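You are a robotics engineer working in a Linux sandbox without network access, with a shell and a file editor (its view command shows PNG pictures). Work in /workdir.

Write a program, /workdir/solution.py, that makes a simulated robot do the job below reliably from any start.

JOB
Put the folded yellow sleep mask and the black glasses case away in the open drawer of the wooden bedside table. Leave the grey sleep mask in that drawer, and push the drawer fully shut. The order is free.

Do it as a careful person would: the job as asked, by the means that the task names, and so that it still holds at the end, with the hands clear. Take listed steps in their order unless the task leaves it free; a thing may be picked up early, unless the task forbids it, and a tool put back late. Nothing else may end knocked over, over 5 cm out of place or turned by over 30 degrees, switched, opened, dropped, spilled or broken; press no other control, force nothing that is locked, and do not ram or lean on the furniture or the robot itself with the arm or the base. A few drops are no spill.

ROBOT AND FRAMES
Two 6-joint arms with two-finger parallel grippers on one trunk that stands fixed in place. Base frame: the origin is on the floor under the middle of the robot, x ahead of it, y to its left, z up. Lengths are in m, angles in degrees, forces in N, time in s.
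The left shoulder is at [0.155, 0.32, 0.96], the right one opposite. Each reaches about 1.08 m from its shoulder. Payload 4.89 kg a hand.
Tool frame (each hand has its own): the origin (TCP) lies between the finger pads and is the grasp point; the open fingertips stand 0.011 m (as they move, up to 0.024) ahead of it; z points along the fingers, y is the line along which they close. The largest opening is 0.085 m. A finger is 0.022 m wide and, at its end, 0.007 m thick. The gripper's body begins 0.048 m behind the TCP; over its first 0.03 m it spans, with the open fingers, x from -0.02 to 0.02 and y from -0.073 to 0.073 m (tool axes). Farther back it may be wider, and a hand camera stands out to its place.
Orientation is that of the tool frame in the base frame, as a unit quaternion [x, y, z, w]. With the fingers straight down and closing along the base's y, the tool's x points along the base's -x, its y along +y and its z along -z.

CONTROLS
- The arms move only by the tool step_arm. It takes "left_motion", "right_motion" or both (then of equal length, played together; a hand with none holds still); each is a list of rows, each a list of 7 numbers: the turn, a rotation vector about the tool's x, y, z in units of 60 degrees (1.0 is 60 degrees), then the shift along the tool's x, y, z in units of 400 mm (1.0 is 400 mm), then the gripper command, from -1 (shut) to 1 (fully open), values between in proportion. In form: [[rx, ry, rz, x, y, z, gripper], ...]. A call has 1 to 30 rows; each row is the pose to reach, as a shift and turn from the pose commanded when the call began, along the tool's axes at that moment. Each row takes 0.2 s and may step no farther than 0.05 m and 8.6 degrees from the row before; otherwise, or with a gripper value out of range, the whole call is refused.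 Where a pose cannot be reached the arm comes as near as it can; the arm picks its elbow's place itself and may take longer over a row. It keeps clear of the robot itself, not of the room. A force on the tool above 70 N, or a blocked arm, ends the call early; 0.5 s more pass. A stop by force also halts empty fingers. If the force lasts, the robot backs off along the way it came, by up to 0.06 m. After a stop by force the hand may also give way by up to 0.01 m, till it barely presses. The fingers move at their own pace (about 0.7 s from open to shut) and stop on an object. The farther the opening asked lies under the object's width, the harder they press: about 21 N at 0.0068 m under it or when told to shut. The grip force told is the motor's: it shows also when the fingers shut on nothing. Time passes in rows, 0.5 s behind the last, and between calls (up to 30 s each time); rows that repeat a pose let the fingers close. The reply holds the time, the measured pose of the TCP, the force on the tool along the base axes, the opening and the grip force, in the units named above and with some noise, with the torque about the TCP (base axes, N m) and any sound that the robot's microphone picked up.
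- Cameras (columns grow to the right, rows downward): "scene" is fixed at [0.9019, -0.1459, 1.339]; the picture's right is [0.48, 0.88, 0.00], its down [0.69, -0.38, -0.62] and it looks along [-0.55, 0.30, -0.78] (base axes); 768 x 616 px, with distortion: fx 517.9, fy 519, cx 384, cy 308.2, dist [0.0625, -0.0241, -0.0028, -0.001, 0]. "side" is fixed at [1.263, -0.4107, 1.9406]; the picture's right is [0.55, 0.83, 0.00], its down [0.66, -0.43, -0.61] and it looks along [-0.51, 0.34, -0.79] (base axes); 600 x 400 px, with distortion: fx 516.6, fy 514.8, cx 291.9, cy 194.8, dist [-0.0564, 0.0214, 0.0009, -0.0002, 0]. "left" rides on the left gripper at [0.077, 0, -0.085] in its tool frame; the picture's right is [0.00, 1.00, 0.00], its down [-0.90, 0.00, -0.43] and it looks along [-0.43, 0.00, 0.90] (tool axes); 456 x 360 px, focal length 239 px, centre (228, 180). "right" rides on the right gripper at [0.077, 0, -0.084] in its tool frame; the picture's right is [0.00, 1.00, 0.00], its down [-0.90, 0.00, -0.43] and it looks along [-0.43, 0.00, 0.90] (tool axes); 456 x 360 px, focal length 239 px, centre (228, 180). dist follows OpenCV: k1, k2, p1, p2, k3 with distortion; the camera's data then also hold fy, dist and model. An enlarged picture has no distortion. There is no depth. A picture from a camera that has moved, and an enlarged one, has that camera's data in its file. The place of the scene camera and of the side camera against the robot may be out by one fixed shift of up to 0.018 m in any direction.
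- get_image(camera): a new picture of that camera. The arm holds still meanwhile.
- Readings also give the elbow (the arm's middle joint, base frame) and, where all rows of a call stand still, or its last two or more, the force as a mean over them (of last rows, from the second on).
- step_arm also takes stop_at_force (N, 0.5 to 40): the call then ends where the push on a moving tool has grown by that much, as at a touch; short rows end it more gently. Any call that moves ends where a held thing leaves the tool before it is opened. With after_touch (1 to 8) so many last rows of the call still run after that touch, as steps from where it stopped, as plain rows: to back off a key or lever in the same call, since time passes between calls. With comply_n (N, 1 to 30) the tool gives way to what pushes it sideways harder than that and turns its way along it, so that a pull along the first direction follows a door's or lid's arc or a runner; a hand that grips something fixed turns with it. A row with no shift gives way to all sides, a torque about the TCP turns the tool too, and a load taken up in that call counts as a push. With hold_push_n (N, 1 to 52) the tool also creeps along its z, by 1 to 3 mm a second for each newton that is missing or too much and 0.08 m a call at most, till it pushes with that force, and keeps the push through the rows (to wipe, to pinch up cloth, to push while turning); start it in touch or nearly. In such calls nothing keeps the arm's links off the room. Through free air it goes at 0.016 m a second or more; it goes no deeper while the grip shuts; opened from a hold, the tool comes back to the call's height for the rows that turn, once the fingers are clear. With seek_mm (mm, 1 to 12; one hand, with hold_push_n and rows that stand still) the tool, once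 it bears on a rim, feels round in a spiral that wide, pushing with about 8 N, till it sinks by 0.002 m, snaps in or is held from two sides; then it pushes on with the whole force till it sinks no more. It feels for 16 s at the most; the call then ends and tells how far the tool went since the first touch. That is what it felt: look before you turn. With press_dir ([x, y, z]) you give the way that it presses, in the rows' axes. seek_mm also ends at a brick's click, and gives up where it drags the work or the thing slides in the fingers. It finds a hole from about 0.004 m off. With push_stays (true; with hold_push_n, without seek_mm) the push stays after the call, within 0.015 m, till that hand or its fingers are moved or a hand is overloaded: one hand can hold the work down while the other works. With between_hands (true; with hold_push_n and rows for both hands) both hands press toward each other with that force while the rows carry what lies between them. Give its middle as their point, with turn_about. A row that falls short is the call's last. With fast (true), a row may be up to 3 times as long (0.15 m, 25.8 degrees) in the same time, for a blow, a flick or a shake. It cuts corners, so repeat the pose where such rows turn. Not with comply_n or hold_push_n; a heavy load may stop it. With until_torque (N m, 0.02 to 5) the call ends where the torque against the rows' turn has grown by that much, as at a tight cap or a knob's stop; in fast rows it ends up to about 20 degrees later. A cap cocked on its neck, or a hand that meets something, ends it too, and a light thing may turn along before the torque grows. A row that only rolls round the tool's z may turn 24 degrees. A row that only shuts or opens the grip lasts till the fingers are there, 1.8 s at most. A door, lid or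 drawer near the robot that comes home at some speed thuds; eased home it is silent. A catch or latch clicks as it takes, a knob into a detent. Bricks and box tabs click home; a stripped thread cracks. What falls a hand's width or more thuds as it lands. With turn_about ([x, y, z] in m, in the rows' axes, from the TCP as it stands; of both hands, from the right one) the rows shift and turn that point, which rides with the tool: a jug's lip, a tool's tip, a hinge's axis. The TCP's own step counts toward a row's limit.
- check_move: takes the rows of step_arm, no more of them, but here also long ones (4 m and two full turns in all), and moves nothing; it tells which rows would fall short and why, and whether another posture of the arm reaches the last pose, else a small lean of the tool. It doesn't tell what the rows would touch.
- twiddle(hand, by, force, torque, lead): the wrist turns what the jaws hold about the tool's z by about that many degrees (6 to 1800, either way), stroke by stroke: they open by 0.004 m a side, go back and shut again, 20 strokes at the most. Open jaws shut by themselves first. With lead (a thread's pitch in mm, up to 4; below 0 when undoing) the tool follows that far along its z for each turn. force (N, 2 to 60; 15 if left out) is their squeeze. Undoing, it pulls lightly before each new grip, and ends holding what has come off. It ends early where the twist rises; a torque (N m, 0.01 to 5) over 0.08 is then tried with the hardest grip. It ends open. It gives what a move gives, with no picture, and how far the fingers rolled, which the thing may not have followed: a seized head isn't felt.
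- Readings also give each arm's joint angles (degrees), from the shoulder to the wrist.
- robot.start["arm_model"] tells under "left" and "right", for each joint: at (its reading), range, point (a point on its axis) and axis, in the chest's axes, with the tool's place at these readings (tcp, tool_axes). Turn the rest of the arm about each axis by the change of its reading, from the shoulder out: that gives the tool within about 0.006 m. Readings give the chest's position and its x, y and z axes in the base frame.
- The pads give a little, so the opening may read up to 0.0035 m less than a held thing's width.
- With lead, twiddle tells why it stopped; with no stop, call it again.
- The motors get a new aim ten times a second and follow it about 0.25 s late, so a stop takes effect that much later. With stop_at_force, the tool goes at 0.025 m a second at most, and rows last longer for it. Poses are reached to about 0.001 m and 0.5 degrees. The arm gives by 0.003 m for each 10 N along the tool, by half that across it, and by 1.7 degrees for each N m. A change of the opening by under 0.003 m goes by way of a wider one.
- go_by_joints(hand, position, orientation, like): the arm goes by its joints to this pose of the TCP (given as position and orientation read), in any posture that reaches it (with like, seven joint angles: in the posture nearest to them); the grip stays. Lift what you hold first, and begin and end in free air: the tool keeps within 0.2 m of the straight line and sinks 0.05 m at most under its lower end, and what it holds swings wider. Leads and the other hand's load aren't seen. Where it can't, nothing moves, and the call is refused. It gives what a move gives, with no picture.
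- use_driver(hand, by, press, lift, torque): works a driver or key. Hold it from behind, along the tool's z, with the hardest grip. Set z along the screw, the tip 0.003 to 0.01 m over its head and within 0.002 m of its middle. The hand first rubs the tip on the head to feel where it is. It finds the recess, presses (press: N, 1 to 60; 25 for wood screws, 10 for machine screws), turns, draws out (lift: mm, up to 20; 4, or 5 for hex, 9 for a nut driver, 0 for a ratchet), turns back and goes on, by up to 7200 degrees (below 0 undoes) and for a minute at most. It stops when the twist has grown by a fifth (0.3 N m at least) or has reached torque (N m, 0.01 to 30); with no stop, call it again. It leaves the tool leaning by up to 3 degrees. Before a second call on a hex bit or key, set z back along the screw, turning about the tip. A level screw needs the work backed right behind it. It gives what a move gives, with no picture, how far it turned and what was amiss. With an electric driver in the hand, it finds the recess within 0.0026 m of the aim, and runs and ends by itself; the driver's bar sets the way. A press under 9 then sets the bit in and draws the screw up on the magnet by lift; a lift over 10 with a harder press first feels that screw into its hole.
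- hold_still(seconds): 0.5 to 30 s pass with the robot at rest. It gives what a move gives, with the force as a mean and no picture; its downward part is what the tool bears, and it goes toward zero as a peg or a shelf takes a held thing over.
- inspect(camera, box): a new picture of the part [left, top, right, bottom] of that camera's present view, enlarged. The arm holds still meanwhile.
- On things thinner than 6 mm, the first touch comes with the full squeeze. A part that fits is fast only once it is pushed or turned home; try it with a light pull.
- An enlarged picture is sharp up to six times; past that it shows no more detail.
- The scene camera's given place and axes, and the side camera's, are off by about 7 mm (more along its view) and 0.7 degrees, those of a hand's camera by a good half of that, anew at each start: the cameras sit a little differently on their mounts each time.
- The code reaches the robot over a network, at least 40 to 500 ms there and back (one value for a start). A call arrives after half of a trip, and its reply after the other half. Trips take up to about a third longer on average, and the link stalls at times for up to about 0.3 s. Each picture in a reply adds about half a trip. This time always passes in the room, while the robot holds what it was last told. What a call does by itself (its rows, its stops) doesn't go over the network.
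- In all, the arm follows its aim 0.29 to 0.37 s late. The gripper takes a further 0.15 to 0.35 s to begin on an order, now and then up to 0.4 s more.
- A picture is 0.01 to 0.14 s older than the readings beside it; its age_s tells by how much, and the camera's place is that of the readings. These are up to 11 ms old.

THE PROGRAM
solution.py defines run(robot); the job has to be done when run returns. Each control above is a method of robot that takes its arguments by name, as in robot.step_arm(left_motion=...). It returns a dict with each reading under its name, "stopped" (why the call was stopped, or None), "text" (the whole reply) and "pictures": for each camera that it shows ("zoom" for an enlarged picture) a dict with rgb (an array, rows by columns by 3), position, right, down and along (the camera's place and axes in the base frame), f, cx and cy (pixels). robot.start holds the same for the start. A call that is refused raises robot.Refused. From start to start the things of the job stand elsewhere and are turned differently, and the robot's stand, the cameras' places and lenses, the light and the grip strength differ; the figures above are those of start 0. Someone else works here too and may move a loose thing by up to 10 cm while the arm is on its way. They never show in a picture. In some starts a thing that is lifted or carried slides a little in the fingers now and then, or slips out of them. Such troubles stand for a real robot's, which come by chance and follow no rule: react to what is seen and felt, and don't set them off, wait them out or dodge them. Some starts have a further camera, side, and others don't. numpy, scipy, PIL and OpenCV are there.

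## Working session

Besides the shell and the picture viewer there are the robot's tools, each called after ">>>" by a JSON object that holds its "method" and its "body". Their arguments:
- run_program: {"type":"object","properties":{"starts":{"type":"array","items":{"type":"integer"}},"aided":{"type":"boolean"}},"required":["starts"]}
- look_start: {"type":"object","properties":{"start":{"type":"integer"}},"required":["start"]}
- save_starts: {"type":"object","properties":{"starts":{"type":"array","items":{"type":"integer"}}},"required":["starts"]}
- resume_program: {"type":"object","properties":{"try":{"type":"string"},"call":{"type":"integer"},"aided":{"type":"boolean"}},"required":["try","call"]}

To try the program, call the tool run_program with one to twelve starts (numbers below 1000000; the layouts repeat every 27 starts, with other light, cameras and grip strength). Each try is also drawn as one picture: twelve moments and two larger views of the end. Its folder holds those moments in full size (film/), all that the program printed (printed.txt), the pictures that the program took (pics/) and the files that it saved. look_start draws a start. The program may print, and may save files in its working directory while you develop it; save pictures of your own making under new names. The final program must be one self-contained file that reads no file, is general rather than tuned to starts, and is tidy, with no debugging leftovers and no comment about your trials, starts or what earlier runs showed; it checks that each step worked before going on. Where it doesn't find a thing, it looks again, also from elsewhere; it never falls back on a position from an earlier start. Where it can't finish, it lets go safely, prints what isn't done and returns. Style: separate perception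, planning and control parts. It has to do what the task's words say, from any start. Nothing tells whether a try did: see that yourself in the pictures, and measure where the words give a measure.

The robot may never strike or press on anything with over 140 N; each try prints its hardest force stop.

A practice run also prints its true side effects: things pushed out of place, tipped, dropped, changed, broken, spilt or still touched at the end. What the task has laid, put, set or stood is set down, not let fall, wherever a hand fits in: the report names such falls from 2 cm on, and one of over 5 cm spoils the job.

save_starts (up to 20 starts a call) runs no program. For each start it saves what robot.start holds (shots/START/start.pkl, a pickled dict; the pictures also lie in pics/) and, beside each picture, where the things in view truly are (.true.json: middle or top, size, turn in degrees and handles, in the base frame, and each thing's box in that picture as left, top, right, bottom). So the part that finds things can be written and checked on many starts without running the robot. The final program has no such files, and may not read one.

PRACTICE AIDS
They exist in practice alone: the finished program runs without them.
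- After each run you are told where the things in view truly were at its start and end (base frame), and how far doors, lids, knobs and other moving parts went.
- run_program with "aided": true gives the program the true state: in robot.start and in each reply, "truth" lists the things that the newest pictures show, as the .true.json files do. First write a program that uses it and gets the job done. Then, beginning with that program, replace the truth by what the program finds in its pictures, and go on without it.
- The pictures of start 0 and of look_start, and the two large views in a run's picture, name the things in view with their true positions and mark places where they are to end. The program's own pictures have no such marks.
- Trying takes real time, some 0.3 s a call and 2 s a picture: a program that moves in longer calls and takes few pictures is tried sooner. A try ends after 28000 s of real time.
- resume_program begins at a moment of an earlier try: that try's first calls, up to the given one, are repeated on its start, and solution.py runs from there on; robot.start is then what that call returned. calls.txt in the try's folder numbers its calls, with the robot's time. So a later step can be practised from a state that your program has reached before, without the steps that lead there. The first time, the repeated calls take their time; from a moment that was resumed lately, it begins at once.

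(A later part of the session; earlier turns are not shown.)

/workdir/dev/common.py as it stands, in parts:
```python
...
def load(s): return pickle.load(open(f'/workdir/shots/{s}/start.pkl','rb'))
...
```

```bash
cd /workdir && cat parts/3_control.py
```

```text
# ======================================================================================
# Control
# ======================================================================================

class Setback(Exception):
    """A step did not work; it is worth another try."""


class Slipped(Setback):
    """The thing is no longer between the fingers."""


class Stuck(Exception):
    """The job cannot be finished."""


class Arm:
    """One arm with its gripper."""

    def __init__(self, robot, hand):
        self.robot, self.hand = robot, hand
        self._read(robot.start)
        self.aim = FULL_OPEN        # the opening that is asked for
        self.load = None
        self.correction = np.zeros(6)       # of its camera's seat

    def _read(self, reply):
        position = np.array(reply[f"{self.hand}_position"])
        axes = Rotation.from_quat(reply[f"{self.hand}_orientation"]).as_matrix()
        angles = np.degrees(np.arctan2([axes[0, 1], -axes[2, 0]], [-axes[1, 1], -axes[2, 2]]))
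        self.pose, self.opening = np.r_[position, angles], reply[f"{self.hand}_grip_width"]
        self.state = HandState(position, axes, self.pose, np.clip(self.opening, 0, FULL_OPEN))

    def _step(self, motions, openings, **options):
        """Play rows; returns why they were stopped, if they were."""
        grips = np.broadcast_to(2 * np.array(openings) / FULL_OPEN - 1, len(motions))
        reply = self.robot.step_arm(**{f"{self.hand}_motion": np.c_[motions, grips].tolist()}, **options)
        self._read(reply)
        if self.load and (self.opening < 0.003 or "left the tool" in (reply["stopped"] or "")):
            name, self.load = self.load.thing.name, None
            raise Slipped(f"the {name} slipped out of the fingers")
        return reply["stopped"]

    def move(self, goals, step=0.04, stop_at=None):
        """Go through the poses in straight lines; returns whether a touch ended the move."""
        path = interpolate(self.hand, self.pose, goals, step)
        position, axes = self.state.position, self.state.axes
        options = {"stop_at_force": stop_at} if stop_at else {}
        for part in np.array_split(np.vstack([path, path[-1], path[-1]]), (len(path) + 1) // 22 + 1):
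            turns = tool_axes(part[:, 3], part[:, 4])
            rows = np.c_[Rotation.from_matrix(axes.T @ turns).as_rotvec(degrees=True) / 60,
                         (part[:, :3] - position) @ axes / 0.4]
            stopped = self._step(rows, self.aim, **options)
            if stopped and stop_at:
                return True
            if stopped:
                raise Setback(f"the {self.hand} arm was stopped: {stopped}")
            position, axes = part[-1, :3], turns[-1]
        if np.linalg.norm(self.pose[:3] - position) > 0.008 or abs(wrap(self.pose - path[-1])[3:]).max() > 4:
            raise Setback(f"the {self.hand} arm fell short of its aim")
        return False

    def set_opening(self, opening, rows=6):
        """Open or shut the fingers evenly over so many rows."""
        ramp_ = np.r_[np.linspace(self.state.opening, opening, rows + 1)[1:], [opening] * 3]
        self.aim = opening
        self._step(np.zeros((len(ramp_), 6)), ramp_)

    def pinch(self):
        """Shut the fingers while their tips slide lightly over the support."""
        openings = np.r_[[FULL_OPEN] * 3, np.linspace(0.95 * FULL_OPEN, 0, 20), [0] * 4]
        self.aim = 0
        self._step(np.zeros((len(openings), 6)), openings, hold_push_n=4)


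class Job:
    """Carries out the steps and checks each of them."""

    ATTEMPTS = 6
    SURE = 0.5      # least score at which a thing counts as found

    def __init__(self, robot):
        self.robot = robot
        self.arms = {hand: Arm(robot, hand) for hand in HANDS}
        self.working = None         # the arm for which the other has made way
        self.table = None
        self.contents = {}          # name: (thing, spot) of what was last seen in the drawer
        self.drawer_seen_by = None  # the arm whose look into the drawer still holds
        self.shut = False

    @property
    def planner(self):
        return Planner(self.table, {hand: arm.pose for hand, arm in self.arms.items()}, self.contents)

    # ---- Looking -----------------------------------------------------------------------

    def view(self, camera):
        picture = self.robot.get_image(camera=camera)["pictures"][camera]
        correction = self.arms[camera].correction if camera in HANDS else np.zeros(6)
        return View(camera, picture, {hand: arm.state for hand, arm in self.arms.items()}, correction)

    def all_views(self):
        return [self.view(camera) for camera in self.robot.start["pictures"]]

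    def survey(self):
        """Find the table; if it is not plain to see, draw the hands up and back and look again."""
        for _ in range(3):
            self.table, score = find_table(self.all_views())
            if score > 0.6:
                return
            for hand, arm in self.arms.items():
                inward = ARM_BASE[hand][:2] - arm.pose[:2]
                inward *= max(0, 1 - 0.4 / np.linalg.norm(inward)) / 2
                arm.move([arm.pose + [*inward, 0.1, 0, 0]])
        self.table = None
        raise Stuck("the bedside table was not found")

    def look_from(self, arm, eye, toward_front=0):
        pose = self.planner.lookout(arm.hand, np.array(eye), toward_front)
        if pose is None:
            return None
        self.travel(arm, pose)
        if arm.aim != FULL_OPEN:
            arm.set_opening(FULL_OPEN, 3)
        return self.view(arm.hand)

    def look_into_drawer(self, arm):
        """Measure the table and note what lies in the drawer."""
        self.take_turn(arm)
        for eye in ((0.01, 0, 0.76), (0.0, -0.06, 0.72), (0.0, 0.06, 0.80), (-0.05, 0, 0.85)):
            view = self.look_from(arm, eye, 12)
            fit = view and (measure_table(view, self.table) or measure_table(view, find_table([view])[0]))
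            if fit:
                break
        else:
            raise Setback("the drawer could not be measured")
        self.table, arm.correction = fit
        view.camera = Camera(view.picture, arm.correction)
        self.contents = {}
        for thing in (CASE, YELLOW_MASK, GREY_MASK):
            score, spot = find_thing(thing, view, self.table, drawer_floor(self.table))
            if score > self.SURE:
                self.contents[thing.name] = thing, spot
        self.drawer_seen_by = arm

    def search(self, thing):
        """Where the thing lies, or None once it is seen in the drawer."""
        def best_in(views):
            matches = [(*find_thing(thing, view, self.table, area), view)
                       for view in views for area in (TABLE_TOP, BED)]
            sure = [(score + 0.3 * bool(view.hand), spot) for score, spot, view in matches
                    if score > self.SURE]
            return max(sure)[1] if sure else None

        spot = best_in(self.all_views())
        if spot:
            return spot
        for arm in sorted(self.arms.values(), key=lambda arm: arm is not self.working):
            self.look_into_drawer(arm)
            if thing.name in self.contents:
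                return None
            for eye in ((0.18, 0, 0.85), (-0.3, -0.42, 0.85), (0.0, -0.45, 0.85), (-0.55, -0.5, 0.85)):
                view = self.look_from(arm, eye)
                spot = view and best_in([view])
                if spot:
                    return spot
        raise Setback(f"the {thing.name} was not found")

    def look_again(self, arm, thing, spot):
        """The thing's spot as this hand's camera sees it now."""
        view = self.view(arm.hand)
        score, seen = find_thing(thing, view, self.table, around(spot, 0.12))
        if score < self.SURE - 0.1:
            raise Setback(f"the {thing.name} is not where it was")
        if thing is CASE and seen.z != BED_Z:
            seen = measure_case(view, self.table, seen)
        period = 180 if thing is CASE else 360
        return seen._replace(yaw=spot.yaw + wrap(seen.yaw - spot.yaw, period))

    # ---- Moving ------------------------------------------------------------------------

    def travel(self, arm, goal):
        lowest, step = (CARRY_Z, 0.025) if arm.load else (TRAVEL_Z, 0.04)
        waypoints = self.planner.route(arm.hand, goal, lowest)
        if waypoints is None:
            raise Setback(f"there is no free way for the {arm.hand} arm")
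        arm.move(waypoints, step)

    def take_turn(self, arm):
        """Have the other arm make way for this one."""
        if arm is self.working:
            return
        other = self.arms[HANDS[1 - HANDS.index(arm.hand)]]
        rest = self.planner.rest(other.hand)
        if rest is None:
            raise Setback(f"the {other.hand} arm cannot make way")
        self.travel(other, rest)
        self.working = arm

    # ---- Putting things away -----------------------------------------------------------

    def line_up(self, arm, thing, spot):
        """Bring the open hand down around the thing, following it if it is moved meanwhile."""
        grasp, heights = None, []
        for _ in range(12):
            if not heights:
                grasp, heights = self.planner.grasp(thing, spot, [arm.hand]), [0.09, 0.04, 0]
                if grasp is None:
                    raise Setback(f"the {thing.name} is out of the {arm.hand} hand's reach")
                flip = wrap(grasp.pose[3] - self.table.yaw - spot.yaw)
            pose = self.planner.grasp_pose(thing, spot, flip, grasp.load.lean)
            height, seated = heights.pop(0), True
            if height:
                self.travel(arm, raised(pose, height))
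            elif thing is CASE:
                arm.move([raised(pose, 0.04)])
                seated = not arm.move([pose], 0.003, stop_at=4)
            else:
                arm.move([raised(pose, 0.04), raised(pose, 0.016)], 0.01)
                seated = arm.move([raised(pose, -0.014)], 0.002, stop_at=3)
                seated = seated and arm.pose[2] < pose[2] + 0.01
            before, spot = spot, self.look_again(arm, thing, spot)
            allowed = 0.03 if height > 0.05 else 0.008
            if (not seated or np.hypot(spot.u - before.u, spot.v - before.v) > allowed
                    or abs(spot.yaw - before.yaw) > 12):
                arm.move([at_height(arm.pose, pose[2] + 0.09)], 0.02)
                heights = []
            elif not heights:
                return grasp._replace(pose=pose)
        raise Setback(f"the hand could not be lined up with the {thing.name}")

    def pick_up(self, arm, thing, spot):
        grasp = self.line_up(arm, thing, spot)
        if thing is CASE:
            arm.set_opening(0.05)
            arm.set_opening(0, 1)
            held = abs(arm.opening - CASE_WIDTH) < 0.008
        else:
            arm.pinch()
            held = 0.003 < arm.opening < 0.03
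        if not held:
            raise Setback(f"the fingers did not get a proper hold of the {thing.name}")
        arm.load = grasp.load
        arm.move([at_height(arm.pose, max(CARRY_Z, grasp.pose[2] + 0.045))], 0.01)

    def lower_until_touch(self, arm, pose):
        """Ease the load down; returns whether it came to rest at about the pose's height."""
        if arm.move([raised(pose, 0.012)], 0.003, stop_at=3):
            return arm.pose[2] < pose[2] + 0.022
        arm.move([raised(pose, -0.004)], 0.0015, stop_at=3)
        return True

    def let_go(self, arm):
        """Open the fingers around the load and lift the hand straight up."""
        release, arm.load = HANDLING[arm.load.thing.name].release, None
        arm.set_opening(release)
        self.rise(arm)

    def rise(self, arm):
        if arm.pose[2] < TOP_Z and arm.move([at_height(arm.pose, TOP_Z + 0.02)], 0.005, stop_at=12):
            raise Setback(f"the {arm.hand} hand caught on something while rising")
        arm.move([at_height(arm.pose, max(arm.pose[2], TRAVEL_Z))], 0.03)

    def put_in(self, arm):
        """Carry the load over the drawer, set it down inside and let go."""
        self.drawer_seen_by = None
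        place = self.planner.best_place(arm.hand, arm.load)
        if place is None:
            raise Setback(f"the drawer has no room for the {arm.load.thing.name}")
        _, entry, pose = place
        self.travel(arm, at_height(entry, CARRY_Z))
        self.view(arm.hand)
        bumped = arm.move([entry, raised(pose, ENTRY_RISE)], 0.005, stop_at=5)
        if bumped or not self.lower_until_touch(arm, pose):
            arm.move([at_height(entry, arm.pose[2] + 0.005), at_height(entry, CARRY_Z)], 0.01)
            raise Setback(f"the {arm.load.thing.name} met something on its way into the drawer")
        self.view(arm.hand)
        self.let_go(arm)

    def put_back(self, arm, pose):
        """Set the load down again where it was taken."""
        self.travel(arm, raised(pose, 0.05))
        self.lower_until_touch(arm, pose)
        self.let_go(arm)

    def stow(self, thing):
        for _ in range(self.ATTEMPTS):
            try:
                spot = None if thing.name in self.contents else self.search(thing)
                if spot is None:
                    return
                grasp = self.planner.grasp(thing, spot, HANDS)
                if grasp is None:
                    raise Setback(f"the {thing.name} is out of reach")
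                arm = self.arms[grasp.hand]
                if self.drawer_seen_by is not arm:
                    self.look_into_drawer(arm)
                self.pick_up(arm, thing, spot)
                self.put_in(arm)
                self.look_into_drawer(arm)
            except Setback as setback:
                print(f"Trying again: {setback}.")
                self.recover()
        if thing.name not in self.contents:
            raise Stuck(f"the {thing.name} could not be put away")

    def recover(self):
        """Bring the working hand, empty and open, to a free height."""
        arm = self.working
        if arm is None:
            return
        if arm.load:
            raise Stuck("holding")
        if arm.pose[2] > TOP_Z:
            arm.set_opening(FULL_OPEN)
        self.rise(arm)
        arm.set_opening(FULL_OPEN, 3)

    # ---- Shutting the drawer -----------------------------------------------------------

    def shut_drawer(self):
        plan = self.planner.push()
        if plan is None:
            raise Stuck("no hand can reach the drawer's front")
        arm, v = self.arms[plan[0]], plan[1]
        if self.drawer_seen_by is not arm:
            self.look_into_drawer(arm)
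        planner, slide = self.planner, self.table.slide
        start = planner.push_pose(v, slide, 0.025)
        arm.set_opening(0, 3)
        self.travel(arm, raised(start, 0.07))
        if arm.move([start], 0.005, stop_at=5):
            raise Setback("the fingers met something in front of the drawer")
        self.drawer_seen_by = None
        blocked = arm.move([planner.push_pose(v, left) for left in np.linspace(slide, 0.02, 6)], 0.005, stop_at=20)
        blocked = blocked or arm.move([planner.push_pose(v, -0.012)], 0.0015, stop_at=10)
        short_by = self.table.from_base(planner.push_pose(v, 0)[:3])[0] - self.table.from_base(arm.pose[:3])[0]
        print("blocked", blocked, "short by", short_by)
        away = arm.pose + [*(-0.05 * turn(self.table.yaw)[:2, 0]), 0, 0, 0]
        arm.move([away, at_height(away, 0.66)], 0.02)
        self.view(arm.hand)
        self.shut = blocked and short_by < 0.005


def run(robot):
    job = Job(robot)
    try:
        job.survey()
        for thing in (CASE, YELLOW_MASK):
            job.stow(thing)
        job.shut_drawer()
    except (Stuck, Setback) as stuck:
        print(f"Not finished: {stuck}.")
```

```bash
cd /workdir && ls runs | tail -30; ls runs/010_start2; cat runs/010_start2/printed.txt | cut -c1-220 | head -150
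```

```text
003_start0
004_start5
005_start1
006_start16
007_start0
008_start4
009_start5
010_start2
011_start2
012_start2
013_start2
014_start2
015_start2
016_start2
017_start2
018_start2
calls.txt
film
film.png
pics
printed.txt
rec.pkl
solution.py
  find_table 0.519 0.299 45 1.38
  find 7 glasses case 0.67 [0.196, 0.039, 0.4725, 0.0] TRUE [0.1926, 0.053, 0.493] yaw 178.0 tilt 1 z [0.472, 0.514]
  find 7 glasses case 0.48 [-0.09, -0.332, 0.49, 0.0] TRUE [0.1926, 0.053, 0.493] yaw 178.0 tilt 1 z [0.472, 0.514]
  find 7 glasses case 0.94 [0.192, 0.043, 0.4725, -2.0] TRUE [0.1926, 0.053, 0.493] yaw 178.0 tilt 1 z [0.472, 0.514]
  find 7 glasses case 0.57 [0.2, 0.055, 0.4725, 0.0] TRUE [0.1926, 0.053, 0.493] yaw 178.0 tilt 1 z [0.472, 0.514]
  find 7 glasses case 0.32 [-0.078, -0.292, 0.49, 0.0] TRUE [0.1926, 0.053, 0.493] yaw 178.0 tilt 1 z [0.472, 0.514]
   [9] 14.5 r n=17  T=[-0.5585, -0.5766, 0.8839] w=0.0852 F=[0.0, -0.1, 0.5]  
   [10] 17.5 l n=11  T=[0.0439, -0.0016, 0.6509] w=0.0852 F=[-0.4, 0.0, 0.8]  
  measure_table 8 ([0.5212, 0.302, 45.1577, 0.1989], [3.0, -1.3, 6.8, -0.5, 2.2, 2.1], ('err', [-0.8, 1.6]))
  find 8 glasses case 0.50 [-0.0874, 0.056, 0.307, 148.0] TRUE [0.1895, 0.0519, 0.493] yaw 177.8 tilt 1 z [0.472, 0.514]
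  find 8 yellow sleep mask 0.29 [-0.0874, 0.076, 0.307, 182.0] TRUE [-0.3455, -0.3716, 0.498] yaw False tilt None z 0.51
  find 8 grey sleep mask 0.96 [-0.0894, 0.076, 0.307, 182.0] TRUE [-0.1032, 0.0768, 0.315] yaw False tilt None z 0.327
   [12] 26.8 l n=9  T=[0.1945, 0.0452, 0.59] w=0.0852 F=[0.1, -0.2, 0.5]  
  find 9 glasses case 0.97 [0.192, 0.051, 0.4725, -2.0] TRUE [0.1895, 0.0519, 0.493] yaw 177.8 tilt 1 z [0.472, 0.514]
  measure_case [0.1915, 0.0514, 0.4725, -1.5538]
   [14] 29.0 l n=4  T=[0.1908, 0.0494, 0.5383] w=0.0852 F=[-0.3, 0.1, 0.2]  
  find 10 glasses case 0.96 [0.1955, 0.0514, 0.4725, -2.0] TRUE [0.1895, 0.0519, 0.493] yaw 177.8 tilt 1 z [0.472, 0.514]
  measure_case [0.1917, 0.0508, 0.4725, -1.7645]
   [16] 31.4 l n=3  T=[0.1919, 0.0506, 0.5394] w=0.0852 F=[-0.2, 0.2, 0.2]  
   [17] 35.3 l n=16 {'stop': 4} T=[0.1924, 0.0528, 0.4982] w=0.0852 F=[0.2, -0.9, 0.1]  
  find 11 glasses case 0.77 [0.1917, 0.0528, 0.4725, -2.0] TRUE [0.1895, 0.0519, 0.493] yaw 177.8 tilt 1 z [0.472, 0.514]
  measure_case [0.1923, 0.0524, 0.4725, -0.9981]
   [19] 39.7 l n=9  T=[0.1921, 0.0525, 0.4994] w=0.0700 F=[-1.1, -0.3, 2.2]  
   [20] 41.3 l n=4  T=[0.1921, 0.0525, 0.4994] w=0.0700 F=[-0.1, 0.0, 2.7]  
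   [21] 43.5 l n=7  T=[0.1918, 0.0513, 0.5438] w=0.0691 F=[-0.1, 0.4, 0.1]  
   [22] 48.2 l n=17  T=[-0.0856, -0.0911, 0.5439] w=0.0691 F=[0.4, -0.2, -1.2]  
  in hand 12 TRUE [-0.0852, -0.0958, 0.537] yaw -149.2 tilt 1 z [0.516, 0.558]
   [24] 53.5 l n=22 {'stop': 5} T=[-0.0843, -0.0881, 0.4372] w=0.0691 F=[-1.2, 0.1, -0.6]  
   [25] 58.7 l n=22 {'stop': 5} T=[-0.0656, -0.0887, 0.359] w=0.0691 F=[-0.3, -0.3, -0.5]  
   [26] 60.8 l n=7 {'stop': 3} T=[-0.0667, -0.0897, 0.3454] w=0.0691 F=[-0.2, 0.8, -0.5]  
   [27] 63.5 l n=13 {'stop': 3} T=[-0.0661, -0.0914, 0.3335] w=0.0691 F=[-0.1, 0.1, 0.6] stopped in row 11 (left hand): the force on the tool changed by as muc 
  in hand 13 TRUE [-0.0662, -0.0966, 0.327] yaw -149.2 tilt 1 z [0.306, 0.348]
   [29] 66.9 l n=9  T=[-0.0661, -0.0914, 0.3335] w=0.0764 F=[0.3, -0.1, -0.2]  
   [30] 71.0 l n=17 {'stop': 12} T=[-0.0649, -0.0898, 0.4176] w=0.0764 F=[0.2, 0.4, 0.6]  
   [31] 75.2 l n=17 {'stop': 12} T=[-0.0654, -0.0902, 0.4924] w=0.0764 F=[-0.7, 1.0, -0.7]  
   [32] 77.0 l n=5  T=[-0.0655, -0.091, 0.5812] w=0.0764 F=[1.0, 0.2, 0.1]  
   [33] 79.7 l n=10  T=[0.045, -0.0003, 0.6515] w=0.0764 F=[0.1, 0.1, 0.3]  
   [34] 81.7 l n=6  T=[0.045, -0.0004, 0.6515] w=0.0851 F=[-0.1, 0.6, -0.7]  
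  measure_table 14 ([0.5215, 0.3018, 45.1029, 0.199], [2.7, -1.1, 6.8, -0.3, 2.0, 2.0], ('err', [-1.0, 1.9]))
  find 14 glasses case 0.78 [-0.0775, -0.1, 0.307, 32.0] TRUE [-0.0662, -0.0962, 0.327] yaw -149.1 tilt 1 z [0.306, 0.347]
  find 14 yellow sleep mask 0.29 [-0.0875, 0.078, 0.307, 184.0] TRUE [-0.3453, -0.3715, 0.498] yaw False tilt None z 0.51
  find 14 grey sleep mask 0.96 [-0.0895, 0.076, 0.307, 182.0] TRUE [-0.1033, 0.0771, 0.315] yaw False tilt None z 0.327
  find 18 yellow sleep mask 0.84 [-0.318, -0.388, 0.49, 160.0] TRUE [-0.3453, -0.3715, 0.498] yaw False tilt None z 0.51
  find 18 yellow sleep mask 0.86 [-0.33, -0.372, 0.49, 158.0] TRUE [-0.3453, -0.3715, 0.498] yaw False tilt None z 0.51
  find 18 yellow sleep mask 0.92 [-0.326, -0.368, 0.49, 160.0] TRUE [-0.3453, -0.3715, 0.498] yaw False tilt None z 0.51
   [40] 100.6 l n=18  T=[-0.3299, -0.3745, 0.5938] w=0.0851 F=[-0.4, 1.3, 0.1]  
  find 19 yellow sleep mask 0.87 [-0.332, -0.376, 0.49, 158.0] TRUE [-0.3453, -0.3715, 0.498] yaw False tilt None z 0.51
   [42] 103.7 l n=4  T=[-0.3318, -0.3766, 0.5483] w=0.0851 F=[0.4, 0.3, 0.4]  
  find 20 yellow sleep mask 0.85 [-0.332, -0.376, 0.49, 158.0] TRUE [-0.3453, -0.3715, 0.498] yaw False tilt None z 0.51
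   [44] 107.3 l n=6  T=[-0.3313, -0.3725, 0.5221] w=0.0851 F=[0.6, -0.1, -0.4]  
   [45] 110.2 l n=17 {'stop': 3} T=[-0.3317, -0.3745, 0.5064] w=0.0851 F=[-1.1, -0.2, 1.8] stopped in row 11 (left hand): the force on the tool changed by as muc 
  find 21 yellow sleep mask 0.71 [-0.332, -0.374, 0.49, 160.0] TRUE [-0.3446, -0.3708, 0.496] yaw False tilt None z 0.507
   [47] 118.1 l n=27 {'hold': 4} T=[-0.3314, -0.3755, 0.5201] w=0.0104 F=[-0.6, -0.1, 4.1]  
   [48] 120.1 l n=6  T=[-0.3314, -0.3739, 0.5486] w=0.0104 F=[0.6, 0.3, -0.2]  
   [49] 125.4 l n=21  T=[-0.085, -0.0344, 0.547] w=0.0104 F=[0.1, 0.7, -0.5]  
  in hand 22 TRUE [-0.0929, -0.0241, 0.537] yaw False tilt None z 0.566
   [51] 130.2 l n=20 {'stop': 5} T=[-0.0859, -0.029, 0.448] w=0.0104 F=[-0.2, 0.5, 0.0]  
   [52] 135.0 l n=20 {'stop': 5} T=[-0.0857, -0.0271, 0.3643] w=0.0104 F=[-0.4, 0.4, -0.2]  
   [53] 137.2 l n=7 {'stop': 3} T=[-0.0836, -0.0296, 0.3514] w=0.0104 F=[-0.1, 0.3, 0.3]  
   [54] 140.0 l n=13 {'stop': 3} T=[-0.0837, -0.0299, 0.3385] w=0.0104 F=[-0.8, 1.2, 1.4] stopped in row 11 (left hand): the force on the tool changed by as muc 
  in hand 23 TRUE [-0.0922, -0.0191, 0.329] yaw False tilt None z 0.357
   [56] 143.3 l n=9  T=[-0.0849, -0.0298, 0.3379] w=0.0704 F=[-0.5, 0.0, -0.1]  
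   [57] 147.4 l n=17 {'stop': 12} T=[-0.0854, -0.0298, 0.4219] w=0.0704 F=[0.9, 0.4, -0.3]  
   [58] 151.4 l n=16 {'stop': 12} T=[-0.0858, -0.0314, 0.4928] w=0.0704 F=[-0.9, -0.2, -0.9]  
   [59] 153.2 l n=5  T=[-0.0846, -0.0307, 0.5788] w=0.0704 F=[0.1, 0.7, 0.0]  
   [60] 156.6 l n=13  T=[0.0454, -0.0007, 0.6534] w=0.0704 F=[-0.5, 0.3, 0.2]  
   [61] 159.1 l n=6  T=[0.0454, -0.0007, 0.6534] w=0.0854 F=[-0.4, -0.3, 0.5]  
  measure_table 24 ([0.5215, 0.302, 45.1484, 0.1991], [3.1, -1.2, 6.9, -0.6, 2.1, 2.3], ('err', [-1.0, 1.8]))
  find 24 glasses case 0.65 [-0.0776, -0.1, 0.307, 32.0] TRUE [-0.0656, -0.0985, 0.327] yaw -151.1 tilt 1 z [0.306, 0.348]
  find 24 yellow sleep mask 0.68 [-0.0896, -0.028, 0.307, 120.0] TRUE [-0.0944, -0.0157, 0.32] yaw False tilt None z 0.345
  find 24 grey sleep mask 0.93 [-0.0896, 0.078, 0.307, 184.0] TRUE [-0.1034, 0.077, 0.315] yaw False tilt None z 0.327
   [63] 168.2 l n=6  T=[0.0454, -0.0009, 0.6534] w=0.0000 F=[0.0, -0.5, -0.4]  
   [64] 171.8 l n=14  T=[-0.223, -0.0632, 0.4817] w=0.0000 F=[0.3, 0.6, 0.6]  
   [65] 175.9 l n=17 {'stop': 5} T=[-0.2237, -0.0587, 0.4064] w=0.0000 F=[-0.2, -0.3, 1.1]  
   [66] 181.1 l n=22 {'stop': 20} T=[-0.124, -0.0577, 0.412] w=0.0000 F=[-2.1, -4.1, 0.2]  
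   [67] 186.1 l n=21 {'stop': 20} T=[-0.0313, -0.0581, 0.4118] w=0.0000 F=[-3.3, -1.8, -0.5]  
   [68] 189.4 l n=13 {'stop': 10} T=[-0.0121, -0.0579, 0.4111] w=0.0000 F=[-2.1, -3.6, -0.4]  
   [69] 191.0 l n=12 {'stop': 10} T=[-0.0116, -0.0586, 0.4109] w=0.0000 F=[-2.3, -0.5, 0.1] stopped in row 5 (left hand): the force on the tool changed by as much 
blocked True short by 0.001498417794719509
   [70] 195.4 l n=18  T=[-0.0621, -0.0578, 0.6585] w=0.0000 F=[0.0, -0.1, -0.6]  
cpu 43 s
```

View /workdir/start0/pics/000_scene.png

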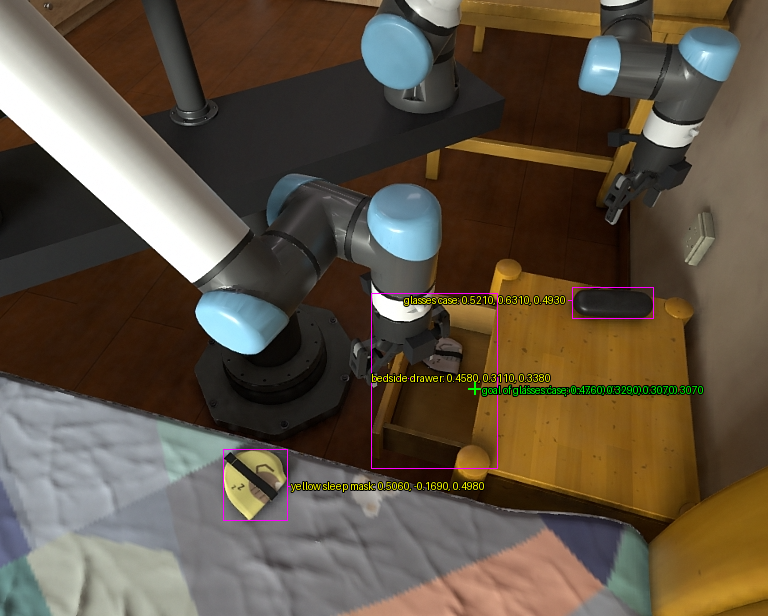

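```bash
cd /workdir && ls runs/010_start2/pics | tail -20; cat dev/rm.py dev/sol.py dev/t_plan.py dev/x1.py dev/x.sh; python3 - <<'E'
import pickle,cv2,numpy as np
R=pickle.load(open('runs/010_start2/rec.pkl','rb'))
ims=[cv2.resize(R[i]['picture']['rgb'],None,fx=1.6,fy=1.6) for i in (12,14,22,24)]
cv2.imwrite('dev/m1.png',np.vstack([np.hstack(ims[:2]),np.hstack(ims[2:])])[...,::-1])
E
```

```text
047_right.json
047_right.png
048_left.json
048_left.png
049_side.json
049_side.png
052_left.json
052_left.png
054_left.json
054_left.png
058_left.json
058_left.png
064_left.json
064_left.png
070_left.json
070_left.png
079_left.json
079_left.png
091_left.json
091_left.png
import sys,glob,cv2,os
sys.path.insert(0,'/workdir/dev')
from mont import mont
d=sys.argv[1]; pat=sys.argv[2] if len(sys.argv)>2 else '*'
fs=sorted(sum([glob.glob(f'{d}/pics/{p}.png') for p in pat.split(',')],[]))
cols=int(sys.argv[3]) if len(sys.argv)>3 else 4; w=int(sys.argv[4]) if len(sys.argv)>4 else 456
cv2.imwrite('/workdir/dev/m1.png',mont([(os.path.basename(f)[:-4],cv2.imread(f)) for f in fs],cols,w)); print(len(fs))
import glob,sys
sys.path.insert(0,'/workdir/dev')
for _f in sorted(glob.glob('/workdir/parts/[0-9]_*.py')): exec(compile(open(_f).read(),_f,'exec'))
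from common import load,truth
def hstate(p,R,w):
    y=R[:,1]; return HandState(np.array(p),R,np.r_[p,np.degrees(np.arctan2(y[0],-y[1])),np.degrees(np.arctan2(-R[2,0],-R[2,2]))],w)
def start_views(s,cams=('scene','side','left','right')):
    d=load(s); hands={h:hstate(d[h+'_position'],Rotation.from_quat(d[h+'_orientation']).as_matrix(),0.085) for h in HANDS}
    return [View(c,d['pictures'][c],hands) for c in cams]
def true_table(s):
    t=truth(s); f=t['floor']; d=t['bedside drawer']; yaw=round(np.degrees(np.arctan2(-d['axis'][1],-d['axis'][0])))
    o=np.r_[f['top'][:2],0]+0.012*turn(yaw)[:,0]; return Table(o[0],o[1],yaw,0.198)
from sol import *
import time
np.set_printoptions(precision=3,suppress=True,linewidth=200)
def tp(T,p): return np.r_[T.from_base(p[:3]),wrap(p[3]-T.yaw),p[4]]
for s in eval(sys.argv[1]):
    T=true_table(s); tr=truth(s); d=load(s); t0=time.time()
    poses={h:np.r_[d[h+'_position'],180,0] for h in HANDS}
    cont={GREY_MASK.name:(GREY_MASK,Spot(-0.087,0.074,DRAWER_Z,180))}
    P=Planner(T,poses,cont); c=T.from_base(tr['glasses case']['centre']); m=T.from_base(tr['yellow sleep mask']['centre'])
    print('---',s,'table',T.x.round(3),T.y.round(3),T.yaw,'case',c[:2],tr['glasses case']['yaw']-T.yaw)
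    for thing,spot in((CASE,Spot(c[0],c[1],TOP_Z,tr['glasses case']['yaw']-T.yaw)),(YELLOW_MASK,Spot(m[0]+.015,m[1]-.005,BED_Z,158))):
        g=P.grasp(thing,spot,HANDS)
        if g is None: print('NO GRASP'); continue
        o=HANDS[1-HANDS.index(g.hand)]; r=P.rest(o); poses[o]=r
        lk=P.lookout(g.hand,np.array([0.01,0,0.76]),12); poses[g.hand]=lk
        r1=P.route(g.hand,raised(g.pose,0.09),TRAVEL_Z); lw=P.leeway(g.hand,g.pose); poses[g.hand]=at_height(g.pose,CARRY_Z)
        me,en,pl=P.best_place(g.hand,g.load); r2=P.route(g.hand,at_height(en,CARRY_Z),CARRY_Z); poses[g.hand]=at_height(en,TRAVEL_Z)
        q=tp(T,pl); print(g.hand,'rest',r,'look',tp(T,lk)[3:],'grasp',tp(T,g.pose)[3:],lw,'routes',r1 and len(r1),r2 and len(r2),'place %.4f'%me,q,'entry %.3f'%tp(T,en)[0],P.leeway(g.hand,pl))
        cont[thing.name]=(thing,Spot(q[0],q[1],DRAWER_Z,q[3]))
    print(P.push(),'%.1fs'%(time.time()-t0),flush=True)
def run(robot):
    T=Table(0.5215,0.302,45.1,0.199); A=Arm(robot,'left'); A.aim=0
    u,v,z,yaw=TARGET
    p=T.pose(u,v,z,yaw)
    A.move([at_height(A.pose,0.56),at_height(p,0.56)],0.025)
    A.move([raised(p,0.04)],0.02,stop_at=5)
    print(A.move([raised(p,-0.004)],0.002,stop_at=3),T.from_base(A.pose[:3]))
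    A.set_opening(0.07); A.move([raised(A.pose,0.07)],0.01)
    r=robot.get_image(camera='left')
    for t in r['truth']:
        if 'corners' in t: print(t['name'],np.round(T.from_base(t['corners']),3).tolist(),t['top_z'])
        if 'tilt' in t: print(t)
    A.move([at_height(A.pose,0.6)],0.03)
#!/bin/bash
cd /workdir; cat parts/[0-9]_*.py > solution.py; echo "$2" >> solution.py; cat dev/$1 >> solution.py
```

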